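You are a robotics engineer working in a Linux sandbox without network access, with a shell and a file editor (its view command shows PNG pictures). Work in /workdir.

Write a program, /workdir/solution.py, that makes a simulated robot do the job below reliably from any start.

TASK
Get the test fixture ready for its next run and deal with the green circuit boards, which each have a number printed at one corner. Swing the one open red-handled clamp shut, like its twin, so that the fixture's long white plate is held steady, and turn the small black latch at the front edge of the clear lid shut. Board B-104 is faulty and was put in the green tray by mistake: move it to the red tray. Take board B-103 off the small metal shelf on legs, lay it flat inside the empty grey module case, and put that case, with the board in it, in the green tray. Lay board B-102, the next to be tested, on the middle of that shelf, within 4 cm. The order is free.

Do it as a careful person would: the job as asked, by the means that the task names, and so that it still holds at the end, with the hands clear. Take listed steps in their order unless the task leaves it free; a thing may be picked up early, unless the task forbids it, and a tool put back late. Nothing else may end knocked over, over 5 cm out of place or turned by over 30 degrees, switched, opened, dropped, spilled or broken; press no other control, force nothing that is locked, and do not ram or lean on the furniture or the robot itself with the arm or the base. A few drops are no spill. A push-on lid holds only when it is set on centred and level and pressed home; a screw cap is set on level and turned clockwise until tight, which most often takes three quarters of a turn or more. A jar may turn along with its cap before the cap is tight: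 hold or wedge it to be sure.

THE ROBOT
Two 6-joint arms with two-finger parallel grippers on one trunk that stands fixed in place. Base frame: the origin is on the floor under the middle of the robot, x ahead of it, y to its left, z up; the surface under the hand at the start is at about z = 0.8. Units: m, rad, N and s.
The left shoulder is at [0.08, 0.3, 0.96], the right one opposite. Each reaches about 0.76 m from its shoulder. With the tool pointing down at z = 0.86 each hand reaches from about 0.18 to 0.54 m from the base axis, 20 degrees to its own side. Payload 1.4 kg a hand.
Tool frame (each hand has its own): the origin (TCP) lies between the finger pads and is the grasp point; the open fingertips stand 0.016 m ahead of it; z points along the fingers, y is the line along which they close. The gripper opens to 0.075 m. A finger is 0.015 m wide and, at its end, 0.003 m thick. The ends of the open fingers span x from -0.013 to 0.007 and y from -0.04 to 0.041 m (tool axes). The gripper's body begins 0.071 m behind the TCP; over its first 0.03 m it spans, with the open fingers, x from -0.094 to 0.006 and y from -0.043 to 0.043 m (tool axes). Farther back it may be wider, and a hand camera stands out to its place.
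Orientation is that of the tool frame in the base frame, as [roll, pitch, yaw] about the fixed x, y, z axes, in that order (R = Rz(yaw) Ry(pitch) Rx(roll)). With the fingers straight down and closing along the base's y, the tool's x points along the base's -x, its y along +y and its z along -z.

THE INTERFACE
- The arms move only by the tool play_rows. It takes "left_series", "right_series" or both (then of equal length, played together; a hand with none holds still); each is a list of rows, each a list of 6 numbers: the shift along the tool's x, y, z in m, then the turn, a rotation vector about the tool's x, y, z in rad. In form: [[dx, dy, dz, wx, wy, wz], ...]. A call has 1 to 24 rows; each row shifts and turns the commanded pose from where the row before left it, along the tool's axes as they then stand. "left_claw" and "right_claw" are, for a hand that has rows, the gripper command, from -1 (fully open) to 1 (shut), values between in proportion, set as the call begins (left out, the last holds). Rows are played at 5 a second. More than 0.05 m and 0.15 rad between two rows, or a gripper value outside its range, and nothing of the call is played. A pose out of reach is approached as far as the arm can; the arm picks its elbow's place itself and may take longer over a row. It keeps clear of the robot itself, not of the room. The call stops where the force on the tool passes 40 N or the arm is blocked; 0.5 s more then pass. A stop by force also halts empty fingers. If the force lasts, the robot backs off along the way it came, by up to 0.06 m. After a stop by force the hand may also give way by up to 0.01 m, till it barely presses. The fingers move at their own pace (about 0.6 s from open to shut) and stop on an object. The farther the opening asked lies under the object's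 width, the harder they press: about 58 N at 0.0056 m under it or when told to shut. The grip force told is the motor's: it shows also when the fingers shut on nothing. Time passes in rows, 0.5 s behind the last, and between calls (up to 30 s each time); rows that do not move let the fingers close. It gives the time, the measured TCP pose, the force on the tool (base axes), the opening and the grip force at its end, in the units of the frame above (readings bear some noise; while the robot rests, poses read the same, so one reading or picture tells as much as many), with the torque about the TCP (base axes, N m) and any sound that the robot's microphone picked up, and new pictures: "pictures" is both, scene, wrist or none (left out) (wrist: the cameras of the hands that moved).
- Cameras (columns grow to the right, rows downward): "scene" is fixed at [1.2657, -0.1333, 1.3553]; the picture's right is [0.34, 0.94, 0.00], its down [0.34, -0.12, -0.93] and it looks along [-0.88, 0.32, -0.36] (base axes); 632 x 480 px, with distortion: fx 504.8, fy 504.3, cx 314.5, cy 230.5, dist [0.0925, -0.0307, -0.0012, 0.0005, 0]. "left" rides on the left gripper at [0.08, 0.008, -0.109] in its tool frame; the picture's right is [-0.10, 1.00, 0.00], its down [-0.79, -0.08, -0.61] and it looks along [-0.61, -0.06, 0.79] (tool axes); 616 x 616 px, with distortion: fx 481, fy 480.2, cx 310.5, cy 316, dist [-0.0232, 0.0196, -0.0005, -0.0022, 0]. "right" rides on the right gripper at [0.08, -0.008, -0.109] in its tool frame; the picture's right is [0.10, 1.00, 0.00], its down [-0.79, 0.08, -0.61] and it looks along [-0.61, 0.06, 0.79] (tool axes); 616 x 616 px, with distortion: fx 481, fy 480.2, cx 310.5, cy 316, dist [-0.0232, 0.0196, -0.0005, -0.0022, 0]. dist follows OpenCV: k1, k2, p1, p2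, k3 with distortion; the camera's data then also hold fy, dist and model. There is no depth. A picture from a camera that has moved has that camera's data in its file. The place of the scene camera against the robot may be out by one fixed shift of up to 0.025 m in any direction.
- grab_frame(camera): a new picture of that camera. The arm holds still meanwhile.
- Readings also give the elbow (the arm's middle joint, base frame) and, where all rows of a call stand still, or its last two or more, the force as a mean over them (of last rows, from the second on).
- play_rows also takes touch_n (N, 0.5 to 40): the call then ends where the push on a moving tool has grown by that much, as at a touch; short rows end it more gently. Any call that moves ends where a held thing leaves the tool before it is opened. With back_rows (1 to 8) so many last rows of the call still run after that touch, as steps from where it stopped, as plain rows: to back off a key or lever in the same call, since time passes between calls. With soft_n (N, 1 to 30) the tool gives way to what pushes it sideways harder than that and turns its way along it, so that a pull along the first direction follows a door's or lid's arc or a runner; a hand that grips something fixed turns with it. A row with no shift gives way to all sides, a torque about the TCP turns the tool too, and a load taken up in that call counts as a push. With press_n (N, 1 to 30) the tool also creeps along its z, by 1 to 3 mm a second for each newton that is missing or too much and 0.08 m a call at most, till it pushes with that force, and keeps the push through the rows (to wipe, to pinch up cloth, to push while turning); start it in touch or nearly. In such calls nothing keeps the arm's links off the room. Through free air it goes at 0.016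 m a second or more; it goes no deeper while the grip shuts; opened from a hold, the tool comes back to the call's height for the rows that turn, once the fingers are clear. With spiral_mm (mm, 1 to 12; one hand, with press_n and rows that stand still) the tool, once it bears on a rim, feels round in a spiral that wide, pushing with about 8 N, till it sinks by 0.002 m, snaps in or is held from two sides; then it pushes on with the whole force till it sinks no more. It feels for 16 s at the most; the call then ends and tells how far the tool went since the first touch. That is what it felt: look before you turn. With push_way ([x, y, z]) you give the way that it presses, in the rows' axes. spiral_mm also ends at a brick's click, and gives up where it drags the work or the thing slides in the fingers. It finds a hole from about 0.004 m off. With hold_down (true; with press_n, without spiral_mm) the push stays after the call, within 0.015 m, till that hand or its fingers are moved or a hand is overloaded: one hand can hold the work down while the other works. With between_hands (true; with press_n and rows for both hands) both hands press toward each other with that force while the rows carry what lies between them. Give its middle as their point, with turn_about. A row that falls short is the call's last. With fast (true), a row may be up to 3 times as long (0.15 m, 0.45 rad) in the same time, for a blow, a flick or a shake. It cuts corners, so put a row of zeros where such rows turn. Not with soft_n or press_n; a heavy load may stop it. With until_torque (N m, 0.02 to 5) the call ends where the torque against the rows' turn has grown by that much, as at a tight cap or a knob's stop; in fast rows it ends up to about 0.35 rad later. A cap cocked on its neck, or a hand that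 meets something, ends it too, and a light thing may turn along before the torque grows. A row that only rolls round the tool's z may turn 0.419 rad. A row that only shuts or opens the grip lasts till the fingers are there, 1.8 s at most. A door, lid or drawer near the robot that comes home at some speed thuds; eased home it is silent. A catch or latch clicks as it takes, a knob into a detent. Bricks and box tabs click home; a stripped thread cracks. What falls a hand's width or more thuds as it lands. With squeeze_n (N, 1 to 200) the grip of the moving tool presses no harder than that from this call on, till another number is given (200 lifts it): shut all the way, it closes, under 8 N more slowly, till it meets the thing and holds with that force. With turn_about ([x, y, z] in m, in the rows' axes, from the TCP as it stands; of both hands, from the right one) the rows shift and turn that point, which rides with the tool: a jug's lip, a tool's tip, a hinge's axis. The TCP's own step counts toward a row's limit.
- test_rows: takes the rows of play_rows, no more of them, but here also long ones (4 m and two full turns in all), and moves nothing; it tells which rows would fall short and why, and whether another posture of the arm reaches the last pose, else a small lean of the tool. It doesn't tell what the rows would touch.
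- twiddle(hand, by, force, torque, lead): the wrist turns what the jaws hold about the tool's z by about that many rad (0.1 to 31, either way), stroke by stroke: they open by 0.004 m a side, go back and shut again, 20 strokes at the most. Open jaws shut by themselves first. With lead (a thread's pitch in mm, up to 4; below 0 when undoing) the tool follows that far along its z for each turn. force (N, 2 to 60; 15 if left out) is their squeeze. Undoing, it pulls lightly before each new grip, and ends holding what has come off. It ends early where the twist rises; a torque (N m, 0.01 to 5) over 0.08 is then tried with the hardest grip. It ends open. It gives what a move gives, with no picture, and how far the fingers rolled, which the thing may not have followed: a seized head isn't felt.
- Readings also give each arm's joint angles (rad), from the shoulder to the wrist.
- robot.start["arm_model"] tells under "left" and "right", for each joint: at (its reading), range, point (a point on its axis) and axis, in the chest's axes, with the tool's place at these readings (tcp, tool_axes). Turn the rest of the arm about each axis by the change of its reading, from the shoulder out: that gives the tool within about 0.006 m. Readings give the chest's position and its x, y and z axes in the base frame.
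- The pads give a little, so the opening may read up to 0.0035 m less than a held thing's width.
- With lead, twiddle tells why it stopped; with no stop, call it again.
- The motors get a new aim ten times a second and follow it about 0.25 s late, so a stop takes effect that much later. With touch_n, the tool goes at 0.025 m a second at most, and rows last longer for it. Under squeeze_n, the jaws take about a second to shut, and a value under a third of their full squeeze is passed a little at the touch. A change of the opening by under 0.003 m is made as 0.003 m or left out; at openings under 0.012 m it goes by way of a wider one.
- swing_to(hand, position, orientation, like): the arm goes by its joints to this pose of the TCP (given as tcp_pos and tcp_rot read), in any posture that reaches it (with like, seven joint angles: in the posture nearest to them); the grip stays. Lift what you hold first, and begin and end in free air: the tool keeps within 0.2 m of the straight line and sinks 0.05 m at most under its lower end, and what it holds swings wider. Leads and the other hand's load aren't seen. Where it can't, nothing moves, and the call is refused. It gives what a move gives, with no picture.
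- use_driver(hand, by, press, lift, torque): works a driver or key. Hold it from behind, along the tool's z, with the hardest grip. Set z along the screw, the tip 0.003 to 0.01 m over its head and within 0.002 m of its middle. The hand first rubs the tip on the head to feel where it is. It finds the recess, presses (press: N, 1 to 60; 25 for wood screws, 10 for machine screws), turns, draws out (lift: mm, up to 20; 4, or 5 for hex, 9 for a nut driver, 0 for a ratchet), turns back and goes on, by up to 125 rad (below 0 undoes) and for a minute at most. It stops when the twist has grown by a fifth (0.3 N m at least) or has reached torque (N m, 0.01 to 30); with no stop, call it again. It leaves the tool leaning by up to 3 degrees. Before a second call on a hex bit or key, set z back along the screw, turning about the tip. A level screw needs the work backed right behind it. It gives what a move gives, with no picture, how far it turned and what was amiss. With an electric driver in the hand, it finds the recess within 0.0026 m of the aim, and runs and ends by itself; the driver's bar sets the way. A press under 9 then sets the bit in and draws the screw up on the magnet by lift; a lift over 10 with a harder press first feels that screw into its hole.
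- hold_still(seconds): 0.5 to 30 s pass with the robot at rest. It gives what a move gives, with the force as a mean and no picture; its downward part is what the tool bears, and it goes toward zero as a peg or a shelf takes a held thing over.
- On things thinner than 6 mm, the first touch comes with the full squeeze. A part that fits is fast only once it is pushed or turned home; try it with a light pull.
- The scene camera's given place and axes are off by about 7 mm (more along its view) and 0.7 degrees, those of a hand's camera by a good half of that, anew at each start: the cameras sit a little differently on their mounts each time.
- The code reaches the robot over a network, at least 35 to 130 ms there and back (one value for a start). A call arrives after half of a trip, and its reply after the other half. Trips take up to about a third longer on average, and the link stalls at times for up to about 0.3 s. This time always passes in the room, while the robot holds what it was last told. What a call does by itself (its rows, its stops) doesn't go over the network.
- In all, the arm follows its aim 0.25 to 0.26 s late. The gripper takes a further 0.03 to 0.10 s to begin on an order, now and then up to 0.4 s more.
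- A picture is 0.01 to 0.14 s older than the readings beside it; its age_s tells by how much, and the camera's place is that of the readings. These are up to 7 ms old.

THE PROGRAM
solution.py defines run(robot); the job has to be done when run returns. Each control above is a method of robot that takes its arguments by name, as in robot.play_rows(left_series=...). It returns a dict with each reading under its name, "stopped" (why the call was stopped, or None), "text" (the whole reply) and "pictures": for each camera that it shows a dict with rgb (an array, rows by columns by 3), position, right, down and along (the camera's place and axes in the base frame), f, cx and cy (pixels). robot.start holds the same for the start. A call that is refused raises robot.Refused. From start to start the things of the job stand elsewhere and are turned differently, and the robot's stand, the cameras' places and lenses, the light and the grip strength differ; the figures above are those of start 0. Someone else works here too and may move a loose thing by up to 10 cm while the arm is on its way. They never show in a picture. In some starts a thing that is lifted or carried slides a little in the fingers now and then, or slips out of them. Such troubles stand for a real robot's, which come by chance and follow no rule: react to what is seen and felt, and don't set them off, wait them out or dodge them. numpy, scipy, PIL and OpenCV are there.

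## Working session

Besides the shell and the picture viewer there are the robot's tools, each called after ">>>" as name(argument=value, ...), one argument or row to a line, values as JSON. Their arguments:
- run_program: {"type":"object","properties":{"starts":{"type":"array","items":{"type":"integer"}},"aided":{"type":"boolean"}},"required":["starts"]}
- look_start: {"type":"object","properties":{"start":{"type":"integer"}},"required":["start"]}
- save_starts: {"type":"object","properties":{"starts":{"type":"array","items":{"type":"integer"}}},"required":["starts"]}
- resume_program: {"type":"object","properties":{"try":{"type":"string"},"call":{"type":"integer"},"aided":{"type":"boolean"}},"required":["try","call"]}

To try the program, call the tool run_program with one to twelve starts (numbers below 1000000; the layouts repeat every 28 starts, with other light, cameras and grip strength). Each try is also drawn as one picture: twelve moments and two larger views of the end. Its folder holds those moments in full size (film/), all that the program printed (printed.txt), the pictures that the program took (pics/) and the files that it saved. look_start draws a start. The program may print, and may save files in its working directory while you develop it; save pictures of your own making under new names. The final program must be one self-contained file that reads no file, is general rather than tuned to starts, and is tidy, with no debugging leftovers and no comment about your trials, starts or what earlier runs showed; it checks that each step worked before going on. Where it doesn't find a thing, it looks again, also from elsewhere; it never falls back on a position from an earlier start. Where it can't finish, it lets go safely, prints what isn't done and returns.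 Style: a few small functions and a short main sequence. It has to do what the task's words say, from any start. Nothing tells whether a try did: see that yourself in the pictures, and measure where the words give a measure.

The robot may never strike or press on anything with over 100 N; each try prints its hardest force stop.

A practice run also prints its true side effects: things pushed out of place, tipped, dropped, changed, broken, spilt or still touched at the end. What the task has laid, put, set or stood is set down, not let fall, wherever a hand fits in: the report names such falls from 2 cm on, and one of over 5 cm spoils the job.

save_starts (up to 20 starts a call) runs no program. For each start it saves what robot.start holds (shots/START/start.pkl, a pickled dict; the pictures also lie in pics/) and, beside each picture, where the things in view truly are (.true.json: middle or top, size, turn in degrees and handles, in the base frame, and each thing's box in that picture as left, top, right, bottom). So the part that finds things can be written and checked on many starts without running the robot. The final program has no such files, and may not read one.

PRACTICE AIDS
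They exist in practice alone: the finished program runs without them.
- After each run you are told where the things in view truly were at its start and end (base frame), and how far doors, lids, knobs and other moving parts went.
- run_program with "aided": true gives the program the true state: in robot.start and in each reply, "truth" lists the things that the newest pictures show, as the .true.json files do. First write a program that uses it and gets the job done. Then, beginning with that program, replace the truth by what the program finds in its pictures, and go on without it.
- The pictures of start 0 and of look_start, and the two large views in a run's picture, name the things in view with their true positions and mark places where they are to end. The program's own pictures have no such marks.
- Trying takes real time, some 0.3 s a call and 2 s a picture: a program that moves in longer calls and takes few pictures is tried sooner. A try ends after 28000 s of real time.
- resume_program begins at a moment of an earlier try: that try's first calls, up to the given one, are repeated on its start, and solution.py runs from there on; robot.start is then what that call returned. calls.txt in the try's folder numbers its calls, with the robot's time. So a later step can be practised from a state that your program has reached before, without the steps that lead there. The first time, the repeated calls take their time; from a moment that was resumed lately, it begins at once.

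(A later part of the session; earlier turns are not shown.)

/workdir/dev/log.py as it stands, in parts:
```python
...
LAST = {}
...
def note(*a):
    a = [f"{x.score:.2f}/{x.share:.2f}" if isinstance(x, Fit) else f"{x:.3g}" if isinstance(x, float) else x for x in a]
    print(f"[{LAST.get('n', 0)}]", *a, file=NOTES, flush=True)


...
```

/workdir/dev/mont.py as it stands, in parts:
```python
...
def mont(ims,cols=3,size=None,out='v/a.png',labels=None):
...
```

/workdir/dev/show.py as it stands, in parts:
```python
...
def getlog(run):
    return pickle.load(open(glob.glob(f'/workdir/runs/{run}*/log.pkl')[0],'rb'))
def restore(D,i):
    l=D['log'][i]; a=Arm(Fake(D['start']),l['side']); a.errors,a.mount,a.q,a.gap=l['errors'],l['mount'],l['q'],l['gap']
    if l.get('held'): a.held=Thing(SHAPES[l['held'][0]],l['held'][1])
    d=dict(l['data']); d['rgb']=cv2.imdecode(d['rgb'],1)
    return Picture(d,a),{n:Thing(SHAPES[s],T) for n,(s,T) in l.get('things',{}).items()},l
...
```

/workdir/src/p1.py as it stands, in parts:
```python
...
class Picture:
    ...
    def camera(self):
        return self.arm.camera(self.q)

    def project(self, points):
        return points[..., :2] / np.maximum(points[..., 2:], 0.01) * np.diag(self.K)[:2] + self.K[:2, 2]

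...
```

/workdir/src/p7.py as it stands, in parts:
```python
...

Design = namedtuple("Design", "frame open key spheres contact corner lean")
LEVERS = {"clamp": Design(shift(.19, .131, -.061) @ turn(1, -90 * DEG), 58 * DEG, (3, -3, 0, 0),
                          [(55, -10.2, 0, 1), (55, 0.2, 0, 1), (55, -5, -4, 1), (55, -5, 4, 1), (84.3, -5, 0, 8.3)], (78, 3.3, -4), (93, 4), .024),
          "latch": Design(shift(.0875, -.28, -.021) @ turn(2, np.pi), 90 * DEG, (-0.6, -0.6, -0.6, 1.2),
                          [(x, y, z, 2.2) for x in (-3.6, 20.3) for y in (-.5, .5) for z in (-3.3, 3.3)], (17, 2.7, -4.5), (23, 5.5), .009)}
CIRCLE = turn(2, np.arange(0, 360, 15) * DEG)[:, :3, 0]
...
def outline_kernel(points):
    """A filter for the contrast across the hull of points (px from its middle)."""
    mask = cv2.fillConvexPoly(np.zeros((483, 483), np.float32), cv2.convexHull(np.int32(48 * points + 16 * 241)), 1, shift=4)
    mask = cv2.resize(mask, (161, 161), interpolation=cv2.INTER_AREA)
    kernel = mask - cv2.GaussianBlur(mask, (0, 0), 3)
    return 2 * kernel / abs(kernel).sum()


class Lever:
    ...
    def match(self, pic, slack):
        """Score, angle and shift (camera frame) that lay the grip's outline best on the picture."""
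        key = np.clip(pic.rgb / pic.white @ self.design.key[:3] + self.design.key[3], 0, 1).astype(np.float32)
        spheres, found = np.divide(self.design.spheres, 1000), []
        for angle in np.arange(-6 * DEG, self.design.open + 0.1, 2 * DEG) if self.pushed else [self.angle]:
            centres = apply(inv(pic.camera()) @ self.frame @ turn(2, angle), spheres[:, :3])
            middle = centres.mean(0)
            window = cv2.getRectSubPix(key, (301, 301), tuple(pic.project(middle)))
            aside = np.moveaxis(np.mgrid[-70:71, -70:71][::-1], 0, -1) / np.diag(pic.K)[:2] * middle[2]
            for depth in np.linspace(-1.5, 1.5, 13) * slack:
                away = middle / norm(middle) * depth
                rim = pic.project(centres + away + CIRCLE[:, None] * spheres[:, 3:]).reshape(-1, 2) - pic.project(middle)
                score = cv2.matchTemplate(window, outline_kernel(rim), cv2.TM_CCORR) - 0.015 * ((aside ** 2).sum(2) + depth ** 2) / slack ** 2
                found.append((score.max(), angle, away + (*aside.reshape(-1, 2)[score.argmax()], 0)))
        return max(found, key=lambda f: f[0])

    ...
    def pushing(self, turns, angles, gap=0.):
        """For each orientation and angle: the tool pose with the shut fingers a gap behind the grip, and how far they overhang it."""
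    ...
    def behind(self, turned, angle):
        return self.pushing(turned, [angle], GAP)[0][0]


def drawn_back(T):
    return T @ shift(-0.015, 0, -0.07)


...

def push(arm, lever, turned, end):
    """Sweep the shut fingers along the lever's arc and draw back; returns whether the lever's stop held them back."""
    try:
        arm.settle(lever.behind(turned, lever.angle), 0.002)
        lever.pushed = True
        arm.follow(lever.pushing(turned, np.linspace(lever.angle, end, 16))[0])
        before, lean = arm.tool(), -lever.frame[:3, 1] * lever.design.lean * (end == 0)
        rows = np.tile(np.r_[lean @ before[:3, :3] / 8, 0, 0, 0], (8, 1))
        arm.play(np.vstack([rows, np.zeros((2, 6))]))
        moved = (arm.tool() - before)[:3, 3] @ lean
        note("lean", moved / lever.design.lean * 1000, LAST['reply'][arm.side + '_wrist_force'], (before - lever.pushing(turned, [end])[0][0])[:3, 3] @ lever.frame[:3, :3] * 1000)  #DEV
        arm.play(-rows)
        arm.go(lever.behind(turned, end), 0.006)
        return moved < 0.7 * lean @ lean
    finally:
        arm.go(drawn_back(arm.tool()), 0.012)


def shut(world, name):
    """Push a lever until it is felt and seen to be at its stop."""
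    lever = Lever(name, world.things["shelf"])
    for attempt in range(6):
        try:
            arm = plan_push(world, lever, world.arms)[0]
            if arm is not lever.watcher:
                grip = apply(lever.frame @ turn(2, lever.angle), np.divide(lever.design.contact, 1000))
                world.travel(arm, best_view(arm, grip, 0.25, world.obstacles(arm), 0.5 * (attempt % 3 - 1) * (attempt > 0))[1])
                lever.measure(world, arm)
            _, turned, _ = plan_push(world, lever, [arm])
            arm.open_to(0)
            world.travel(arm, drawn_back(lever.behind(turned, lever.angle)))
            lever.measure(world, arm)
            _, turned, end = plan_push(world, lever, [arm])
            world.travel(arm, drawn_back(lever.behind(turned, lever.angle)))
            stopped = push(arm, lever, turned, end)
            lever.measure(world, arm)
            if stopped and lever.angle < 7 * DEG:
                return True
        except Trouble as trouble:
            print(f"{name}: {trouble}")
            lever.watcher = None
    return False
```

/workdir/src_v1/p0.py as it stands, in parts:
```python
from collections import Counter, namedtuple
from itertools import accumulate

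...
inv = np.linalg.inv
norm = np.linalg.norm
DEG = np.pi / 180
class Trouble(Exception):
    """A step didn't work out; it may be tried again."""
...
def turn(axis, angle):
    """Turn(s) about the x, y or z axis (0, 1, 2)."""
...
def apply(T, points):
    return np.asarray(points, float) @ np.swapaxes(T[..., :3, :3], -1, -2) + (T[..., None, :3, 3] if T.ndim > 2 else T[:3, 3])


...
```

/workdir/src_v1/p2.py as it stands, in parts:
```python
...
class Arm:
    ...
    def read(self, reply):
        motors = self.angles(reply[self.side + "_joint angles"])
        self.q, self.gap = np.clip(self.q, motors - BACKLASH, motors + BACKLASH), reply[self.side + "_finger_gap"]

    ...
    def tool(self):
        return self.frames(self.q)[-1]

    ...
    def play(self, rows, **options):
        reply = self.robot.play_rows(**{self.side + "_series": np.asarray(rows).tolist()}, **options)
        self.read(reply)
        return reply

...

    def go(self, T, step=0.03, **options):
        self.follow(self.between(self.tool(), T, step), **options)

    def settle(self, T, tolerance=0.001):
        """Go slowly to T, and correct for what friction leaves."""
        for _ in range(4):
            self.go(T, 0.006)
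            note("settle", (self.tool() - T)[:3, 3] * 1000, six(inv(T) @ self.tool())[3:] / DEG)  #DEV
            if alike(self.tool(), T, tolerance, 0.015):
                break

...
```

```bash
cd /workdir; for s in 3 1 2; do echo == $s; grep -v -E "settle|push option (left|right) [67][0-9]\.?[0-9]* " runs/011_start$s/notes.txt | cut -c1-220; done
```

```text
== 3
[44] look#20 r B-102 | case 0.51/0.47[-8.4  3.6  0.2]0.0 | B-102 0.77/0.60[-8.6  2.3  0.8]-0.0
[46] look#21 r case | case 0.56/0.72[-8.2  0.6  0.6]-0.4
[48] look#22 r B-103 | shelf 0.69/0.62[-7.2 -1.5  0.1]-0.0 | B-103 0.70/0.59[-4.6 -0.8 -0. ]0.4
[48] push option left 13.6 [ 18.  84. -90.] [27.9 26.4 23.3 18.8 13.   6.3 -1.1] [ 2.3  8.5 21.6 24.1 15.7  5.1 -3.5] [1.  1.  0.8 0.4 0.1 0.  0. ]
[48] push option right 7.25 [-18.  84.  45.] [-2.3 -0.6  1.9  5.   9.1 14.  19.6] [ 6.6  6.5  5.5  3.8  6.3 12.2 16.5] [7.1 7.1 6.7 6.8 6.8 6.5 5.9]
[50] lever clamp 0.49 58 [ 5.4 -2.3  0.5] #23 TRUE 58.0 err [-1.6 -3.8  1.4]
>>> clamp: the clamp is out of reach
[50] push option left 15.4 [ 18.  84. -90.] [22.1 20.6 17.6 13.1  7.3  0.6 -6.7] [  2.1   8.6  17.4  20.5  13.9   3.6 -99. ] [1.  1.  0.8 0.4 0.1 0.  0. ]
[56] lever clamp 0.602 58 [ 1.8 -2.6 11.1] #24 TRUE 58.0 err [-0.2 -6.7 12.1]
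[56] push option left 13.9 [ 18.  84. -90.] [23.8 22.3 19.3 14.8  9.   2.3 -5. ] [  2.5   8.7  21.1  23.7  15.2   4.7 -99. ] [1.  1.  0.8 0.4 0.1 0.  0. ]
[60] lever clamp 0.472 58 [-0.5  0.9  0.5] #25 TRUE 58.0 err [-5.3 -2.8  1.7]
[60] push option left 13.2 [ 18.  84. -90.] [24.7 23.2 20.2 15.6  9.9  3.2 -4.1] [  2.6   8.8  21.5  24.1  15.7   5.2 -99. ] [1.  1.  0.8 0.4 0.1 0.  0. ]
[65] lean 0 [-9.5, 5.0, 1.6] [ 3.7  3.9 -2.6]
[69] lever clamp 0.425 12 [-4.6  1.4  1.1] #26 TRUE 10.0 err [-9.9 -1.6  2.3]
[69] push option left 1.34 [  12.   90. -105.] [14.5 11.4 10.2  8.9  7.6  6.2  4.9] [20.9 22.6 21.6 19.6 17.7 15.7 13.8] [0. 0. 0. 0. 0. 0. 0.]
[69] push option right 1.1 [-24.  84.  60.] [13.2 16.3 17.5 18.7 19.9 21.1 22.4] [17.  14.3 13.8 13.3 12.7 12.1 11.5] [2.9 2.9 2.9 2.9 2.9 2.8 2.8]
[75] lever clamp 0.53 10 [ 5.3 -0.2 -0.4] #27 TRUE 10.0 err [-3.9 -2.2  1.5]
[75] push option right 1.25 [-24.  84.  60.] [ 9.3 12.5 13.5 14.5 15.5 16.5 17.6] [16.4 13.5 13.1 12.6 12.1 11.6 11.1] [2.9 2.9 2.9 2.9 2.8 2.8 2.8]
[78] lever clamp 0.592 10 [ 2.6 -0.5  0.6] #28 TRUE 10.0 err [-1.6 -2.7  1.9]
[78] push option right 1.39 [-24.  84.  60.] [ 7.6 10.8 11.7 12.7 13.7 14.8 15.8] [16.2 13.4 12.9 12.4 11.9 11.4 10.9] [2.9 2.9 2.9 2.9 2.8 2.8 2.8]
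[83] lean 6.18 [6.8, 5.6, -3.0] [-5.2  4.2  2.6]
[87] lever clamp 0.563 2 [1.5 0.2 0.7] #29 TRUE 1.8 err [-1.3 -2.7  1.9]
>>> clamp True
[87] push option right 4.05 [ 42.  60. -45.] [31.  37.7 41.2 46.9 55.  60.4 65.9] [ 5.5  5.9  9.5 14.6 21.2 25.6 27.2] [7.6 7.6 5.9 3.6 0.  0.  0. ]
[90] lever latch 0.526 90 [ 2.6  1.  -0.7] #30 TRUE 90.0 err [-6.  -1.7 -0.7]
[90] push option right 4.06 [ 42.  60. -45.] [29.1 35.9 39.4 45.1 53.2 58.6 64. ] [ 4.9  4.9  7.5 12.5 19.  23.3 25.4] [7.6 7.6 5.9 3.5 0.  0.  0. ]
[92] lever latch 0.463 90 [-0.9  2.2  1.9] #31 TRUE 90.0 err [-6.9  0.5  1.3]
[92] push option right 3.31 [ 42.  60. -45.] [29.9 36.6 40.1 45.9 53.9 59.3 64.7] [ 6.3  6.4  9.5 14.5 20.9 25.2 24.8] [7.6 7.6 5.9 3.5 0.  0.  0. ]
[99] lean 1.44 [4.1, -4.2, 0.3] [-4.6  2.1  9.2]
[103] lever latch 0.466 20 [1.7 0.4 0.6] #32 TRUE 21.2 err [-5.4  0.2  1.4]
[103] push option right -0.438 [ 24.  54. -45.] [60.5 65.6 66.6 67.7 68.7 69.7 70.7] [23.3 23.8 23.7 23.6 23.2 22.9 22.5] [0. 0. 0. 0. 0. 0. 0.]
[103] push option right -0.438 [ 24.  54. -45.] [60.5 65.6 66.6 67.7 68.7 69.7 70.7] [23.3 23.8 23.7 23.6 23.2 22.9 22.5] [0. 0. 0. 0. 0. 0. 0.]
[105] lever latch 0.474 22 [-0.5 -1.1  1. ] #33 TRUE 21.2 err [-6.2 -1.3  2.1]
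[105] push option right -0.399 [ 30.  54. -45.] [52.7 58.1 59.4 60.6 61.8 63.  64.1] [23.  25.7 26.6 26.4 26.  25.6 24.9] [0. 0. 0. 0. 0. 0. 0.]
[112] lean 4.57 [6.0, -4.2, 0.3] [-2.5  5.4  2.8]
[116] lever latch 0.486 18 [ 0.2 -0.2 -0.3] #34 TRUE 17.4 err [-6.2 -1.6  1.5]
[116] push option right -0.498 [ 24.  54. -45.] [61.1 65.9 66.9 67.8 68.7 69.7 70.5] [24.8 25.5 25.4 25.2 24.9 24.5 24.2] [0. 0. 0. 0. 0. 0. 0.]
[116] push option right -0.498 [ 24.  54. -45.] [61.1 65.9 66.9 67.8 68.7 69.7 70.5] [24.8 25.5 25.4 25.2 24.9 24.5 24.2] [0. 0. 0. 0. 0. 0. 0.]
[118] lever latch 0.492 18 [-1.6  0.4  1.2] #35 TRUE 17.4 err [-7.9 -1.3  2.6]
[118] push option right -0.521 [ 24.  54. -45.] [62.2 67.1 68.  68.9 69.9 70.8 71.7] [26.7 26.3 26.2 25.9 25.7 25.4 25.1] [0. 0. 0. 0. 0. 0. 0.]
[125] lean 3.27 [5.4, -4.7, 0.3] [-0.1  6.4  0.3]
[129] lever latch 0.523 12 [-0.6 -1.4 -0.6] #36 TRUE 10.5 err [-8.6 -2.8  1.7]
[129] push option right -0.572 [ 18.  54. -45.] [69.4 73.3 73.9 74.5 75.1 75.7 76.2] [28.7 25.8 25.7 25.7 25.5 25.3 25.1] [0. 0. 0. 0. 0. 0. 0.]
[129] push option right -0.572 [ 18.  54. -45.] [69.4 73.3 73.9 74.5 75.1 75.7 76.2] [28.7 25.8 25.7 25.7 25.5 25.3 25.1] [0. 0. 0. 0. 0. 0. 0.]
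[131] lever latch 0.518 12 [-0.3  0.3 -0.9] #37 TRUE 10.5 err [-8.9 -2.5  0.8]
[131] push option right -0.585 [ 18.  54. -45.] [70.1 74.  74.6 75.2 75.8 76.3 76.9] [28.3 25.6 25.5 25.5 25.4 25.2 25. ] [0. 0. 0. 0. 0. 0. 0.]
[135] lean 2.99 [6.8, -4.3, 0.8] [-1.6  3.5  0.7]
[139] lever latch 0.57 2 [-0.7 -1.1  0.3] #38 TRUE -0.0 err [-9.6 -3.5  1.1]
>>> latch True
[140] real 194 sim 310
== 1
[44] look#20 r B-102 | case 0.46/0.41[-4.8 -2.2  0.2]-0.7 | B-102 0.72/0.62[-5.1 -1.2  0.6]0.3
[46] look#21 r case | case 0.48/0.72[-4.6 -0.8  1.5]-0.3
[49] look#22 l B-103 | B-103 0.51/0.53[ 8.2 -6.   0.9]-0.2
[49] push option left 1.05 [-12.  84.  45.] [21.3 20.9 19.6 18.  16.1 13.9 11.8] [ 9.9 16.7 31.3 43.8 38.7 33.6 29.1] [2.8 2.8 2.3 1.6 0.7 0.  0. ]
[51] lever clamp 0.63 58 [7.7 1.8 6.6] #23 TRUE 58.0 err [-2.1 -6.2  6.6]
[51] push option left 0.997 [ 0. 90. 45.] [34.1 33.  30.3 26.6 21.9 16.5 10.8] [ 6.6 13.3 27.9 37.3 31.9 26.2 21.5] [2.4 2.4 2.1 1.3 0.5 0.  0. ]
[54] lever clamp 0.292 58 [ 8.8  7.1 -2.3] #24 TRUE 58.0 err [6.6 1.  3.5]
[54] push option left 7.44 [-12.  84.  75.] [-2.5 -1.9 -1.3 -0.7 -0.   0.6  1.2] [ 3.8  7.8  7.3 10.7 17.3 19.6 20.9] [3.  3.  3.  2.9 2.7 2.4 2.5]
[61] lean 26.2 [-1.1, 0.7, 1.8] [25.8 -2.1  0.5]
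[65] lever clamp 0.6 -1.59e-15 [-3.1 -2.1  3.2] #25 TRUE 1.9 err [ 3.1 -1.1  5.9]
[65] push option left 0.216 [-12.  96.  60.] [13.  12.5 12.5 12.5 12.5 12.5 12.5] [19.3 14.5 14.5 14.5 14.5 14.5 14.5] [0. 0. 0. 0. 0. 0. 0.]
[65] push option left 0.216 [-12.  96.  60.] [13.  12.5 12.5 12.5 12.5 12.5 12.5] [19.3 14.5 14.5 14.5 14.5 14.5 14.5] [0. 0. 0. 0. 0. 0. 0.]
[67] lever clamp 0.588 -1.59e-15 [ 1.4 -2.3 -0.2] #26 TRUE 1.9 err [ 3.1 -3.6  4.3]
[67] push option left 0.465 [-12.  96.  60.] [11.9 11.2 11.2 11.2 11.2 11.2 11.2] [17.6 12.9 12.9 12.9 12.9 12.9 12.9] [0. 0. 0. 0. 0. 0. 0.]
[71] lean 3.41 [-17.8, 5.9, 0.6] [-3.6  5.5  0.4]
[75] lever clamp 0.586 -1.59e-15 [ 1.  -1.8  1.4] #27 TRUE -0.0 err [ 3.4 -5.3  5. ]
>>> clamp True
[75] push option right 3.45 [ 24.  60. -45.] [44.5 52.1 58.1 65.2 72.  76.5 79.6] [ 5.5  5.7  9.3 14.4 20.5 25.  27.6] [7.1 7.1 5.1 2.6 0.  0.  0. ]
[79] lever latch 0.514 90 [12.9 -1.4  0.6] #28 TRUE 90.0 err [-2.7 -1.4  0.5]
[79] push option right 3.43 [ 18.  60. -45.] [36.5 44.2 49.9 56.8 64.2 68.5 71.6] [ 5.9  6.2  9.6 14.5 21.2 25.5 26.4] [7.7 7.7 6.  3.8 0.  0.  0. ]
[82] lever latch 0.502 90 [1.8 0.2 1.2] #29 TRUE 90.0 err [-0.9 -1.6  1.6]
[82] push option right 3.16 [ 18.  60. -45.] [34.6 42.2 48.  54.8 62.3 66.6 69.7] [ 6.6  6.6  9.5 14.5 21.  25.2 26.2] [7.7 7.7 6.1 3.8 0.  0.  0. ]
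[87] lean 2.92 [3.8, -1.7, -0.6] [-4.2  6.4  7.6]
[91] lever latch 0.484 46 [1.7 0.3 0.5] #30 TRUE 46.3 err [ 0.4 -1.6  1.6]
[91] push option right 0.232 [ 24.  60. -45.] [47.7 53.2 55.7 58.1 60.4 62.3 63.8] [13.2 17.4 19.6 21.8 23.9 25.8 26.2] [0. 0. 0. 0. 0. 0. 0.]
[91] push option right 0.232 [ 24.  60. -45.] [47.7 53.2 55.7 58.1 60.4 62.3 63.8] [13.2 17.4 19.6 21.8 23.9 25.8 26.2] [0. 0. 0. 0. 0. 0. 0.]
[93] lever latch 0.441 46 [ 0.1  1.2 -2.2] #31 TRUE 46.3 err [ 0.1 -0.6 -0.9]
[93] push option right 0.265 [ 24.  60. -45.] [48.1 53.6 56.1 58.5 60.8 62.7 64.2] [12.  16.6 18.9 21.3 23.5 25.5 25.6] [0. 0. 0. 0. 0. 0. 0.]
[100] lean 2.28 [1.1, -1.9, 0.1] [-4.5  9.7  1.6]
[104] lever latch 0.445 24 [ 0.9 -0.4  0.9] #32 TRUE 24.2 err [ 0.9 -1.2  0.1]
[104] push option right -0.215 [ 12.  60. -45.] [62.7 65.2 66.3 67.2 68.1 68.9 69.5] [20.4 23.4 24.5 25.5 26.5 26.4 25.4] [0. 0. 0. 0. 0. 0. 0.]
[104] push option right -0.215 [ 12.  60. -45.] [62.7 65.2 66.3 67.2 68.1 68.9 69.5] [20.4 23.4 24.5 25.5 26.5 26.4 25.4] [0. 0. 0. 0. 0. 0. 0.]
[106] lever latch 0.441 24 [ 1.4  1.9 -0.7] #33 TRUE 24.2 err [ 2.2  0.6 -0.6]
[106] push option right -0.219 [  6.  60. -45.] [61.4 63.7 64.6 65.5 66.3 67.1 67.6] [20.1 23.  24.1 24.8 24.4 23.8 23.1] [0. 0. 0. 0. 0. 0. 0.]
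[112] lean 1.18 [1.4, -2.3, -1.3] [-2.4  5.8  4.6]
[116] lever latch 0.452 20 [-1.3 -2.   1.6] #34 TRUE 17.9 err [ 0.8 -1.6  1.1]
[116] push option right -0.246 [  6.  60. -45.] [63.8 65.5 66.3 67.  67.7 68.2 68.7] [23.4 25.9 26.8 27.1 26.8 26.2 25.6] [0. 0. 0. 0. 0. 0. 0.]
[116] push option right -0.246 [  6.  60. -45.] [63.8 65.5 66.3 67.  67.7 68.2 68.7] [23.4 25.9 26.8 27.1 26.8 26.2 25.6] [0. 0. 0. 0. 0. 0. 0.]
[118] lever latch 0.466 18 [-0.4  0.4  0. ] #35 TRUE 17.9 err [ 0.3 -1.2  1. ]
[118] push option right -0.264 [  6.  60. -45.] [64.9 66.3 67.  67.6 68.2 68.7 69.1] [24.5 26.8 27.3 27.  26.6 26.1 25.5] [0. 0. 0. 0. 0. 0. 0.]
[125] lean 1.32 [-0.2, -1.5, -1.2] [-1.1  4.9  2.3]
[129] lever latch 0.447 18 [-1.8 -1.5  0.4] #36 TRUE 16.4 err [-1.5 -2.7  1.3]
[129] push option right -0.276 [  6.  60. -45.] [66.6 68.1 68.8 69.4 69.9 70.4 70.9] [26.2 28.5 29.2 29.1 28.7 28.2 27.7] [0. 0. 0. 0. 0. 0. 0.]
[129] push option right -0.276 [  6.  60. -45.] [66.6 68.1 68.8 69.4 69.9 70.4 70.9] [26.2 28.5 29.2 29.1 28.7 28.2 27.7] [0. 0. 0. 0. 0. 0. 0.]
[131] lever latch 0.448 16 [ 1.8  1.5 -1. ] #37 TRUE 16.4 err [ 0.2 -1.2  0.2]
[131] push option right -0.27 [  6.  60. -45.] [65.8 66.9 67.5 68.  68.5 69.  69.3] [24.9 26.9 27.1 26.9 26.4 26.  25.5] [0. 0. 0. 0. 0. 0. 0.]
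[137] lean 1.38 [4.9, -2.0, -0.9] [-1.7  3.7  2.6]
[141] lever latch 0.47 16 [ 1.1 -1.2  0.2] #38 TRUE 15.3 err [ 1.3 -2.4  0.4]
[141] push option right -0.256 [  6.  60. -45.] [64.8 66.  66.6 67.1 67.6 68.  68.4] [24.1 26.2 26.8 27.2 26.9 26.5 25.9] [0. 0. 0. 0. 0. 0. 0.]
[141] push option right -0.256 [  6.  60. -45.] [64.8 66.  66.6 67.1 67.6 68.  68.4] [24.1 26.2 26.8 27.2 26.9 26.5 25.9] [0. 0. 0. 0. 0. 0. 0.]
[143] lever latch 0.467 16 [-2.   0.5  0.7] #39 TRUE 15.3 err [-0.8 -1.9  1.1]
[143] push option right -0.278 [  6.  60. -45.] [66.5 67.6 68.2 68.7 69.2 69.7 70.1] [26.2 28.2 28.2 27.9 27.5 27.1 26.6] [0. 0. 0. 0. 0. 0. 0.]
[150] lean 1.69 [1.2, -2.4, -1.4] [-2.1  5.4 -2.2]
[154] lever latch 0.476 12 [ 0.6 -0.7 -0.4] #40 TRUE 11.4 err [-0.2 -2.5  0.7]
>>> latch False
[155] real 219 sim 345
== 2
[44] look#20 r B-102 | case 0.45/0.38[-9.2 -0.8  0.1]0.5 | B-102 0.77/0.62[-9.3 -2.   0.6]-0.0
[46] look#21 r case | case 0.46/0.72[-11.2  -2.6   0.7]0.3
[48] look#22 r B-103 | shelf 0.61/0.75[-11.   -2.4   0.8]-0.5 | B-103 0.72/0.52[-7.4 -0.4 -0.8]-0.3
[48] push option left -0.0137 [-12.  72.  90.] [36.  36.3 36.8 37.4 38.1 33.7 27.9] [22.2 28.9 42.  41.2 37.4 34.5 28.8] [0. 0. 0. 0. 0. 0. 0.]
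[52] lever clamp 0.586 58 [1.4 3.6 5.6] #23 TRUE 58.0 err [-8.2 -0.7  5.8]
[52] push option left -0.211 [-6. 72. 90.] [40.  40.3 40.7 41.3 36.7 30.7 24.4] [22.1 26.8 34.7 31.9 30.3 30.3 19.7] [0. 0. 0. 0. 0. 0. 0.]
[55] lever clamp 0.505 58 [ 1.5  6.4 -0.6] #24 TRUE 58.0 err [-7.6  5.   1.7]
[55] push option left -0.562 [-6. 72. 90.] [39.6 39.8 40.3 40.8 37.7 31.8 25.7] [20.4 25.  35.6 32.7 30.5 29.7 21.4] [0. 0. 0. 0. 0. 0. 0.]
[60] lean 4.19 [-10.5, 7.5, -0.3] [ 0.9 -0.2  0.6]
[64] lever clamp 0.654 -2 [-0.9  1.2  3.5] #25 TRUE -0.0 err [-9.7  4.1  4.7]
>>> clamp True
[64] push option right 3.24 [ 36.  54. -45.] [43.2 50.4 55.  61.3 68.9 74.  78.7] [ 5.5  6.1  9.6 14.5 20.9 25.4 27.3] [7.2 7.2 5.4 3.1 0.  0.  0. ]
[68] lever latch 0.517 90 [ 4.6  2.8 -2.5] #26 TRUE 90.0 err [-7.   2.8 -1.1]
[68] push option right 4.34 [ 36.  54. -45.] [40.3 47.5 52.  58.4 66.  71.2 75.8] [ 3.3  3.3  5.9 10.5 17.  21.5 23.8] [7.2 7.2 5.4 3.  0.  0.  0. ]
[71] lever latch 0.434 90 [1.2 0.8 0.8] #27 TRUE 90.0 err [-5.7  3.2 -0.1]
[71] push option right 3.56 [ 36.  54. -45.] [39.  46.3 50.8 57.2 64.8 69.9 74.6] [ 4.1  4.1  6.6 11.2 17.5 21.9 23.9] [7.2 7.2 5.4 3.1 0.  0.  0. ]
[77] lean 1.7 [6.7, -3.3, 0.6] [-6.5  4.2  8.6]
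[81] lever latch 0.475 44 [ 0.2 -0.2 -0.3] #28 TRUE 43.1 err [-5.7  2.5 -0.5]
[81] push option right 0.0405 [ 36.  60. -45.] [76.1 82.8 83.3 83.4 83.6 83.9 84.3] [11.3 15.9 18.1 20.3 22.5 24.3 24.8] [0. 0. 0. 0. 0. 0. 0.]
[81] push option right 0.0405 [ 36.  60. -45.] [76.1 82.8 83.3 83.4 83.6 83.9 84.3] [11.3 15.9 18.1 20.3 22.5 24.3 24.8] [0. 0. 0. 0. 0. 0. 0.]
[83] lever latch 0.45 44 [-0.7  0.5  1. ] #29 TRUE 43.1 err [-6.5  2.7  0.6]
[83] push option right -0.0855 [ 36.  60. -45.] [76.4 83.2 83.4 83.5 83.7 84.  84.4] [12.8 17.3 19.6 21.8 23.9 25.7 25.2] [0. 0. 0. 0. 0. 0. 0.]
[90] lean 3.57 [6.6, -4.0, -0.4] [-1.   6.9  1.4]
[94] lever latch 0.53 6 [ 2.3  1.3 -1.7] #30 TRUE 6.0 err [-4.2  3.7 -1. ]
>>> latch True
[95] real 137 sim 206
```

```bash
cd /workdir && cat > dev/lev.py <<'E'
"""lev.py run idx... : lever pictures with the fitted outline"""
from show import *
from p7 import *
ims=[];lab=[]
for a in sys.argv[1:]:
    if not a.isdigit(): D=getlog(a); continue
    pic,_,l=restore(D,int(a)); im=pic.rgb[...,::-1].astype(np.uint8).copy(); n,F,ang,F0=l['lever']
    S=np.divide(LEVERS[n].spheres,1000); c=apply(inv(pic.camera())@F@turn(2,ang),S[:,:3]); rim=pic.project(c+CIRCLE[:,None]*S[:,3:])
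    cv2.polylines(im,[cv2.convexHull(np.int32(16*rim.reshape(-1,2)))],True,(0,255,0),1,cv2.LINE_AA,4); ims.append(im[:330,100:520]); lab.append(a)
mont(ims,min(4,len(ims)),labels=lab)
E
./py dev/lev.py 011_start1 23 24 25 29 011_start3 25 26 28 29
```

```text
(no output)
```

View /workdir/v/a.png

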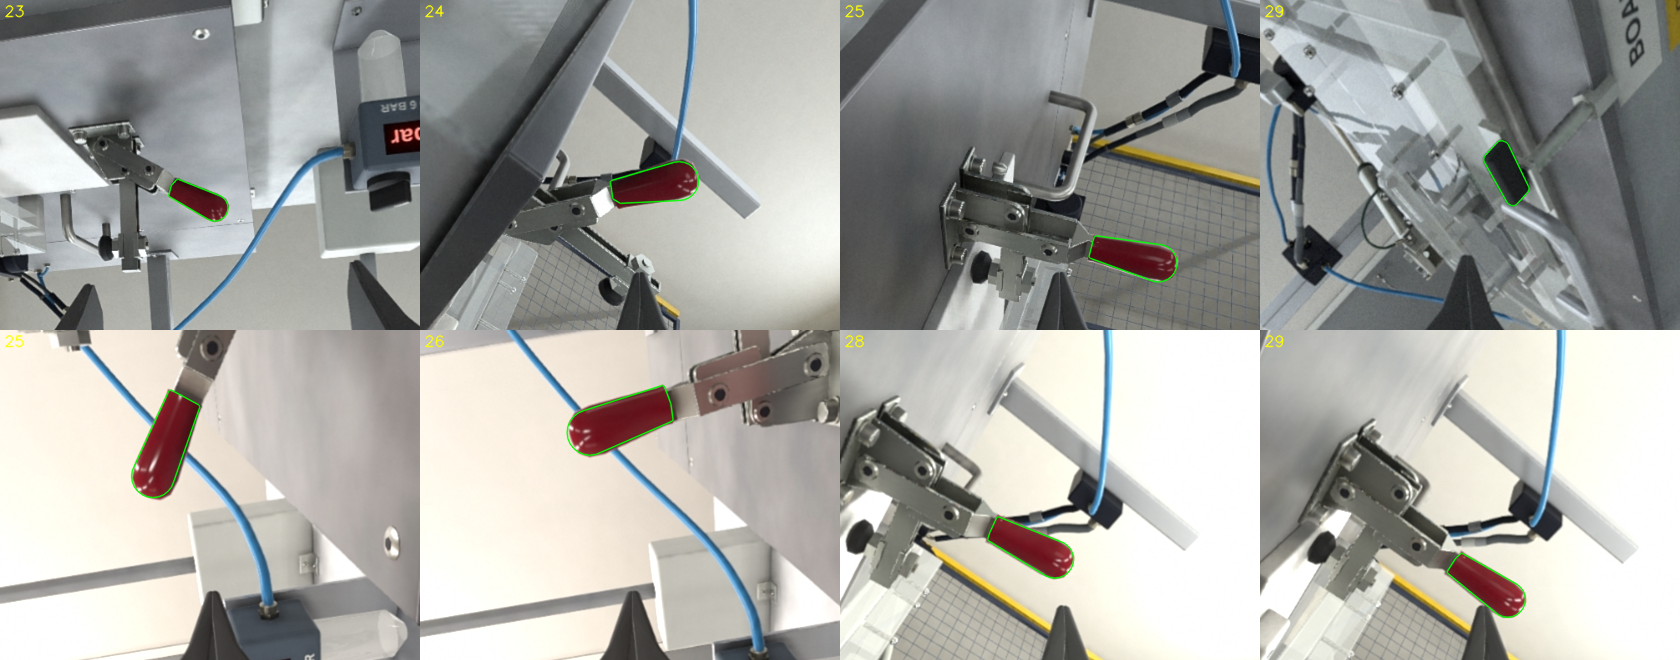

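```bash
cd /workdir && python3 - <<'E'
s=open('src/p2.py').read()
s=s.replace('''    def go(self, T, step=0.03, **options):''','''    def shove(self, way):
        """Shift the commanded pose by a way in the base frame, whatever holds the tool back."""
        count = int(norm(way) / 0.006) + 1
        stopped = self.play([np.r_[way @ self.tool()[:3, :3] / count, 0, 0, 0]] * count + [np.zeros(6)])["stopped"]
        if stopped:
            self.lag = np.zeros(6)
            raise Trouble(stopped)

    def go(self, T, step=0.03, **options):''')
open('src/p2.py','w').write(s)
s=open('src/p7.py').read()
s=s.replace("corner lean","corner strain").replace("(93, 4), .024)","(93, 4), (.012, .035, .003))").replace("(17, 2.7, -4.5), (23, 5.5), .009)","(18, 2.7, -5), (23, 5.5), (.008, .022, .012))")
s=s.replace('''        for angle in np.arange(-6 * DEG, self.design.open + 0.1, 2 * DEG) if self.pushed else [self.angle]:
''','''        angles, twists = (np.arange(-4 * DEG, self.design.open + 0.1, 2 * DEG), [0]) if self.pushed else ([self.angle], (-0.06, 0, 0.06))
        for angle, twist in product(angles, twists):
''').replace("outline_kernel(rim)","outline_kernel(rim @ turn(2, twist)[:2, :2])").replace("(3, -3, 0, 0)","(4, -4, 0, 0)")
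a=s.index("def push(");b=s.index("def shut(")
s=s[:a]+'''def push(arm, lever, turned, end):
    """Lead the shut fingers along the lever's arc, aiming ahead by what holds them back; returns whether its stop was felt."""
    angles, gaps = np.r_[np.linspace(lever.angle, end, 12), np.zeros(0 if end else 8)], np.r_[np.zeros(12), np.full(0 if end else 8, -0.014)]
    aimed, ahead, strain, stopped = arm.tool()[:3, 3], np.zeros(3), np.array(lever.design.strain), False
    for gap, T, axes in zip(gaps, lever.pushing(turned, angles, gaps)[0], (lever.frame @ turn(2, angles))[:, :3, :3]):
        arm.shove(T[:3, 3] + axes @ ahead - aimed)
        aimed, short = T[:3, 3] + axes @ ahead, (T - arm.tool())[:3, 3] @ axes
        note("stroke", short * 1000, ahead * 1000, LAST['reply'][arm.side + '_wrist_force'] @ axes, sounds())  #DEV
        stopped = gap < 0 and ahead[1] <= -strain[1]
        if stopped:
            break
        ahead = np.clip(ahead + 0.7 * short, -strain, strain)
    arm.shove(lever.behind(turned, end)[:3, 3] - aimed)
    return stopped


'''+s[b:]
s=s.replace('''            stopped = push(arm, lever, turned, end)
''','''            arm.settle(lever.behind(turned, lever.angle), 0.002)
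            lever.pushed, stopped = True, push(arm, lever, turned, end)
            arm.go(drawn_back(arm.tool()), 0.012)
''').replace("range(6):\n        try","range(8):\n        try")
s=s.replace("            arm.settle(lever.behind(turned, lever.angle), 0.002)\n            lever.pushed, stopped = True, push(arm, lever, turned, end)\n","            arm.settle(lever.behind(turned, lever.angle), 0.002)\n            lever.pushed = True\n            stopped = push(arm, lever, turned, end)\n")
open('src/p7.py','w').write(s)
s=open('src/p0.py').read()
s=s.replace("import accumulate","import accumulate, product")
open('src/p0.py','w').write(s)
E
cat >> dev/log.py <<'E'


def sounds():
    r = LAST['reply']
    return [l for l in r['text'].split('\n') if not l.startswith(('left_', 'right_', 'time', 'chest'))]
E
python3 build.py log e6
```

```text
1225 lines
```

>>> run_program(
  starts=[3,1,2],
  aided=true,
)

```text
start 3: the program ran to its end; ended at 407 s after 275 calls; force stops 0; side effects: none; picture: runs/012_start3/film.png
truly, at the start (base frame, m): console-side clamp lever middle [0.78, -0.009, 0.932], turned to 58.0 degrees (shut 0.0, open 58.0); lid latch middle [0.677, -0.466, 0.936], turned to 90.0 degrees (shut 0.0, open 90.0); circuit board middle [0.4, -0.43, 0.813], turned 90.0 degrees; circuit board middle [0.621, -0.197, 0.97], turned 179.0 degrees; grey module case middle [0.425, -0.211, 0.807], turned -28.0 degrees; green tray top [0.4, -0.43, 0.803], turned 90.0 degrees; circuit board middle [0.265, -0.228, 0.809], turned -57.0 degrees; pick-off shelf top [0.59, -0.174, 0.961], turned 90.0 degrees; reset button middle [0.505, 0.325, 0.867], slid to -0.0 (shut 0.0, open 0.004); start button middle [0.505, 0.365, 0.867],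 slid to -0.0 (shut 0.0, open 0.004); emergency stop button middle [0.51, 0.235, 0.886], slid to 0.0 (shut 0.0, open 0.008); module cover middle [0.32, 0.4, 0.818], turned 90.0 degrees; pass tray middle [0.4, -0.43, 0.811], turned 90.0 degrees; electronics module middle [0.312, 0.4, 0.81], turned 90.0 degrees; tester mode dial middle [0.575, 0.3, 0.869], turned to 0.0 degrees (shut 0.0, open 60.0); flash button middle [0.502, 0.148, 0.835], slid to -0.0 (shut 0.0, open 0.004)
truly, at the end (base frame, m): console-side clamp lever middle [0.78, -0.055, 0.955], turned to 1.9 degrees (shut 0.0, open 58.0); lid latch middle [0.677, -0.465, 0.936], turned to -0.0 degrees (shut 0.0, open 90.0); circuit board middle [0.4, -0.43, 0.813], turned 90.0 degrees; circuit board middle [0.621, -0.197, 0.97], turned 179.0 degrees; grey module case middle [0.425, -0.211, 0.807], turned -28.0 degrees; green tray top [0.4, -0.43, 0.803], turned 90.0 degrees; circuit board middle [0.265, -0.228, 0.809], turned -57.0 degrees; pick-off shelf top [0.59, -0.174, 0.961], turned 90.0 degrees; module cover middle [0.32, 0.4, 0.818], turned 90.0 degrees; electronics module middle [0.312, 0.4, 0.81], turned 90.0 degrees; module cover middle [0.32, 0.55, 0.818], turned 90.0 degrees; electronics module middle [0.312, 0.55, 0.81], turned 90.0 degrees; pass tray middle [0.4, -0.43, 0.811], turned 90.0 degrees; press ram middle [0.555, 0.525, 0.944], slid to -0.0 (shut 0.0, open 0.06); emergency stop button middle [0.51, 0.235, 0.886], slid to 0.0 (shut 0.0, open 0.008); press lever middle [0.606, 0.571, 1.084], turned to -0.0 degrees (shut 0.0, open 100.0)
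truly, parts that move: console-side clamp lever turns from 0 (shut) to 58 (open) degrees: 58 at the start, 1.9 to 58 on the way, 1.9 at the end; lid latch turns from 0 (shut) to 90 (open) degrees: 90 at the start, -0 to 90 on the way, -0 at the end; reset button slides from 0 (shut) to 4 (open) mm: -0 at the start, -0 to -0 on the way, -0 at the end; start button slides from 0 (shut) to 4 (open) mm: -0 at the start, -0 to -0 on the way, -0 at the end; emergency stop button slides from 0 (shut) to 8 (open) mm: 0 at the start, 0 to 0 on the way, 0 at the end; tester mode dial turns from 0 (shut) to 60 (open) degrees: 0 at the start, 0 to 0 on the way, 0 at the end; flash button slides from 0 (shut) to 4 (open) mm: -0 at the start, -0 to -0 on the way, -0 at the end; press lever turns from 0 (shut) to 100 (open) degrees: -0 at the start, -0 to -0 on the way, -0 at the end
clamp: the clamp is out of reach
clamp False
latch True

start 1: the program ran to its end; ended at 156 s after 73 calls; force stops 0; side effects: none; picture: runs/012_start1/film.png
truly, at the start (base frame, m): console-side clamp lever middle [0.83, 0.241, 0.932], turned to 58.0 degrees (shut 0.0, open 58.0); lid latch middle [0.727, -0.216, 0.936], turned to 90.0 degrees (shut 0.0, open 90.0); circuit board middle [0.45, -0.18, 0.813], turned 90.0 degrees; red tray top [0.381, 0.285, 0.803], turned -116.0 degrees; circuit board middle [0.627, 0.056, 0.97], turned 5.0 degrees; grey module case middle [0.457, 0.021, 0.807], turned 99.0 degrees; green tray top [0.45, -0.18, 0.803], turned 90.0 degrees; circuit board middle [0.318, 0.0, 0.809], turned 12.0 degrees; pick-off shelf top [0.64, 0.076, 0.961], turned 90.0 degrees; reject tray middle [0.381, 0.285, 0.811], turned -116.0 degrees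; pass tray middle [0.45, -0.18, 0.811], turned 90.0 degrees; programming plug middle [0.55, 0.345, 0.847], turned 90.0 degrees; flash button middle [0.552, 0.398, 0.835], slid to -0.0 (shut 0.0, open 0.004); electronics module middle [0.612, 0.235, 0.81], turned 93.0 degrees; module cover middle [0.62, 0.235, 0.818], turned 93.0 degrees; emergency stop button middle [0.56, 0.485, 0.886], slid to 0.0 (shut 0.0, open 0.008)
truly, at the end (base frame, m): console-side clamp lever middle [0.83, 0.241, 0.932], turned to 58.0 degrees (shut 0.0, open 58.0); lid latch middle [0.727, -0.216, 0.936], turned to 90.0 degrees (shut 0.0, open 90.0); circuit board middle [0.45, -0.18, 0.813], turned 90.0 degrees; red tray top [0.381, 0.285, 0.803], turned -116.0 degrees; circuit board middle [0.627, 0.056, 0.97], turned 5.0 degrees; grey module case middle [0.457, 0.021, 0.807], turned 99.0 degrees; green tray top [0.45, -0.18, 0.803], turned 90.0 degrees; circuit board middle [0.318, 0.0, 0.809], turned 12.0 degrees; pick-off shelf top [0.64, 0.076, 0.961], turned 90.0 degrees; reject tray middle [0.381, 0.285, 0.811], turned -116.0 degrees; module cover middle [0.37, 0.65, 0.818], turned 90.0 degrees; electronics module middle [0.362, 0.65, 0.81], turned 90.0 degrees; emergency stop button middle [0.56, 0.485, 0.886], slid to 0.0 (shut 0.0, open 0.008); programming plug middle [0.55, 0.345, 0.847], turned 90.0 degrees; flash button middle [0.552, 0.398, 0.835], slid to -0.0 (shut 0.0, open 0.004); pass tray middle [0.45, -0.18, 0.811], turned 90.0 degrees
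truly, parts that move: console-side clamp lever turns from 0 (shut) to 58 (open) degrees: 58 at the start, 58 to 58 on the way, 58 at the end; lid latch turns from 0 (shut) to 90 (open) degrees: 90 at the start, 90 to 90 on the way, 90 at the end; flash button slides from 0 (shut) to 4 (open) mm: -0 at the start, -0 to -0 on the way, -0 at the end; emergency stop button slides from 0 (shut) to 8 (open) mm: 0 at the start, 0 to 0 on the way, 0 at the end; reset button slides from 0 (shut) to 4 (open) mm: -0 at the start, -0 to -0 on the way, -0 at the end; console-side clamp arm turns from 0 (shut) to 90 (open) degrees: 88 at the start, 88 to 88 on the way, 88 at the end; air regulator knob turns from 0 (shut) to 270 (open) degrees: 225 at the start, 225 to 225 on the way, 225 at the end; air valve lever turns from 0 (shut) to 90 (open) degrees: 0 at the start, 0 to 0 on the way, 0 at the end
clamp: the clamp is out of reach
clamp: the clamp is out of reach
clamp: the clamp is out of reach
clamp: the clamp is out of reach
clamp: the clamp is out of reach
clamp: the clamp is out of reach
clamp: the clamp is out of reach
clamp: the clamp is out of reach
clamp False
latch: the latch is not to be seen
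latch: the latch is not to be seen
latch: the latch is not to be seen
latch: the latch is not to be seen
latch: the latch is not to be seen
latch: the latch is not to be seen
latch: the latch is not to be seen
latch: the latch is not to be seen
latch False

start 2: the program ran to its end; ended at 230 s after 137 calls; force stops 0; side effects: none; picture: runs/012_start2/film.png
truly, at the start (base frame, m): console-side clamp lever middle [0.78, 0.091, 0.932], turned to 58.0 degrees (shut 0.0, open 58.0); lid latch middle [0.677, -0.366, 0.936], turned to 90.0 degrees (shut 0.0, open 90.0); circuit board middle [0.4, -0.33, 0.813], turned 90.0 degrees; circuit board middle [0.615, -0.077, 0.97], turned 2.0 degrees; grey module case middle [0.42, -0.121, 0.807], turned 158.0 degrees; green tray top [0.4, -0.33, 0.803], turned 90.0 degrees; circuit board middle [0.268, -0.143, 0.809], turned -166.0 degrees; pick-off shelf top [0.59, -0.074, 0.961], turned 90.0 degrees; pass tray middle [0.4, -0.33, 0.811], turned 90.0 degrees; emergency stop button middle [0.51, 0.335, 0.886], slid to 0.0 (shut 0.0, open 0.008); flash button middle [0.502, 0.248, 0.835], slid to -0.0 (shut 0.0, open 0.004); programming plug middle [0.5, 0.195, 0.847], turned 90.0 degrees; reset button middle [0.505, 0.425, 0.867], slid to -0.0 (shut 0.0, open 0.004); start button middle [0.505, 0.465, 0.867], slid to -0.0 (shut 0.0, open 0.004); module cover middle [0.32, 0.5, 0.818], turned 90.0 degrees; electronics module middle [0.312, 0.5, 0.81], turned 90.0 degrees
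truly, at the end (base frame, m): console-side clamp lever middle [0.78, 0.043, 0.955], turned to -0.0 degrees (shut 0.0, open 58.0); lid latch middle [0.677, -0.365, 0.936], turned to -0.0 degrees (shut 0.0, open 90.0); circuit board middle [0.4, -0.33, 0.813], turned 90.0 degrees; circuit board middle [0.615, -0.077, 0.97], turned 2.0 degrees; grey module case middle [0.42, -0.121, 0.807], turned 158.0 degrees; green tray top [0.4, -0.33, 0.803], turned 90.0 degrees; circuit board middle [0.268, -0.143, 0.809], turned -166.0 degrees; pick-off shelf top [0.59, -0.074, 0.961], turned 90.0 degrees; module cover middle [0.32, 0.5, 0.818], turned 90.0 degrees; electronics module middle [0.312, 0.5, 0.81], turned 90.0 degrees; pass tray middle [0.4, -0.33, 0.811], turned 90.0 degrees; reset button middle [0.505, 0.425, 0.867], slid to -0.0 (shut 0.0, open 0.004); start button middle [0.505, 0.465, 0.867], slid to -0.0 (shut 0.0, open 0.004); emergency stop button middle [0.51, 0.335, 0.886], slid to 0.0 (shut 0.0, open 0.008); module cover middle [0.32, 0.65, 0.818], turned 90.0 degrees; electronics module middle [0.312, 0.65, 0.81], turned 90.0 degrees
truly, parts that move: console-side clamp lever turns from 0 (shut) to 58 (open) degrees: 58 at the start, -0 to 58 on the way, -0 at the end; lid latch turns from 0 (shut) to 90 (open) degrees: 90 at the start, -0 to 90 on the way, -0 at the end; emergency stop button slides from 0 (shut) to 8 (open) mm: 0 at the start, 0 to 0 on the way, 0 at the end; flash button slides from 0 (shut) to 4 (open) mm: -0 at the start, -0 to -0 on the way, -0 at the end; reset button slides from 0 (shut) to 4 (open) mm: -0 at the start, -0 to -0 on the way, -0 at the end; start button slides from 0 (shut) to 4 (open) mm: -0 at the start, -0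 to -0 on the way, -0 at the end; tester power switch turns from 0 (shut) to 60 (open) degrees: 60 at the start, 60 to 60 on the way, 60 at the end; press ram slides from 0 (shut) to 60 (open) mm: -0 at the start, -0 to -0 on the way, -0 at the end
clamp True
latch True
```

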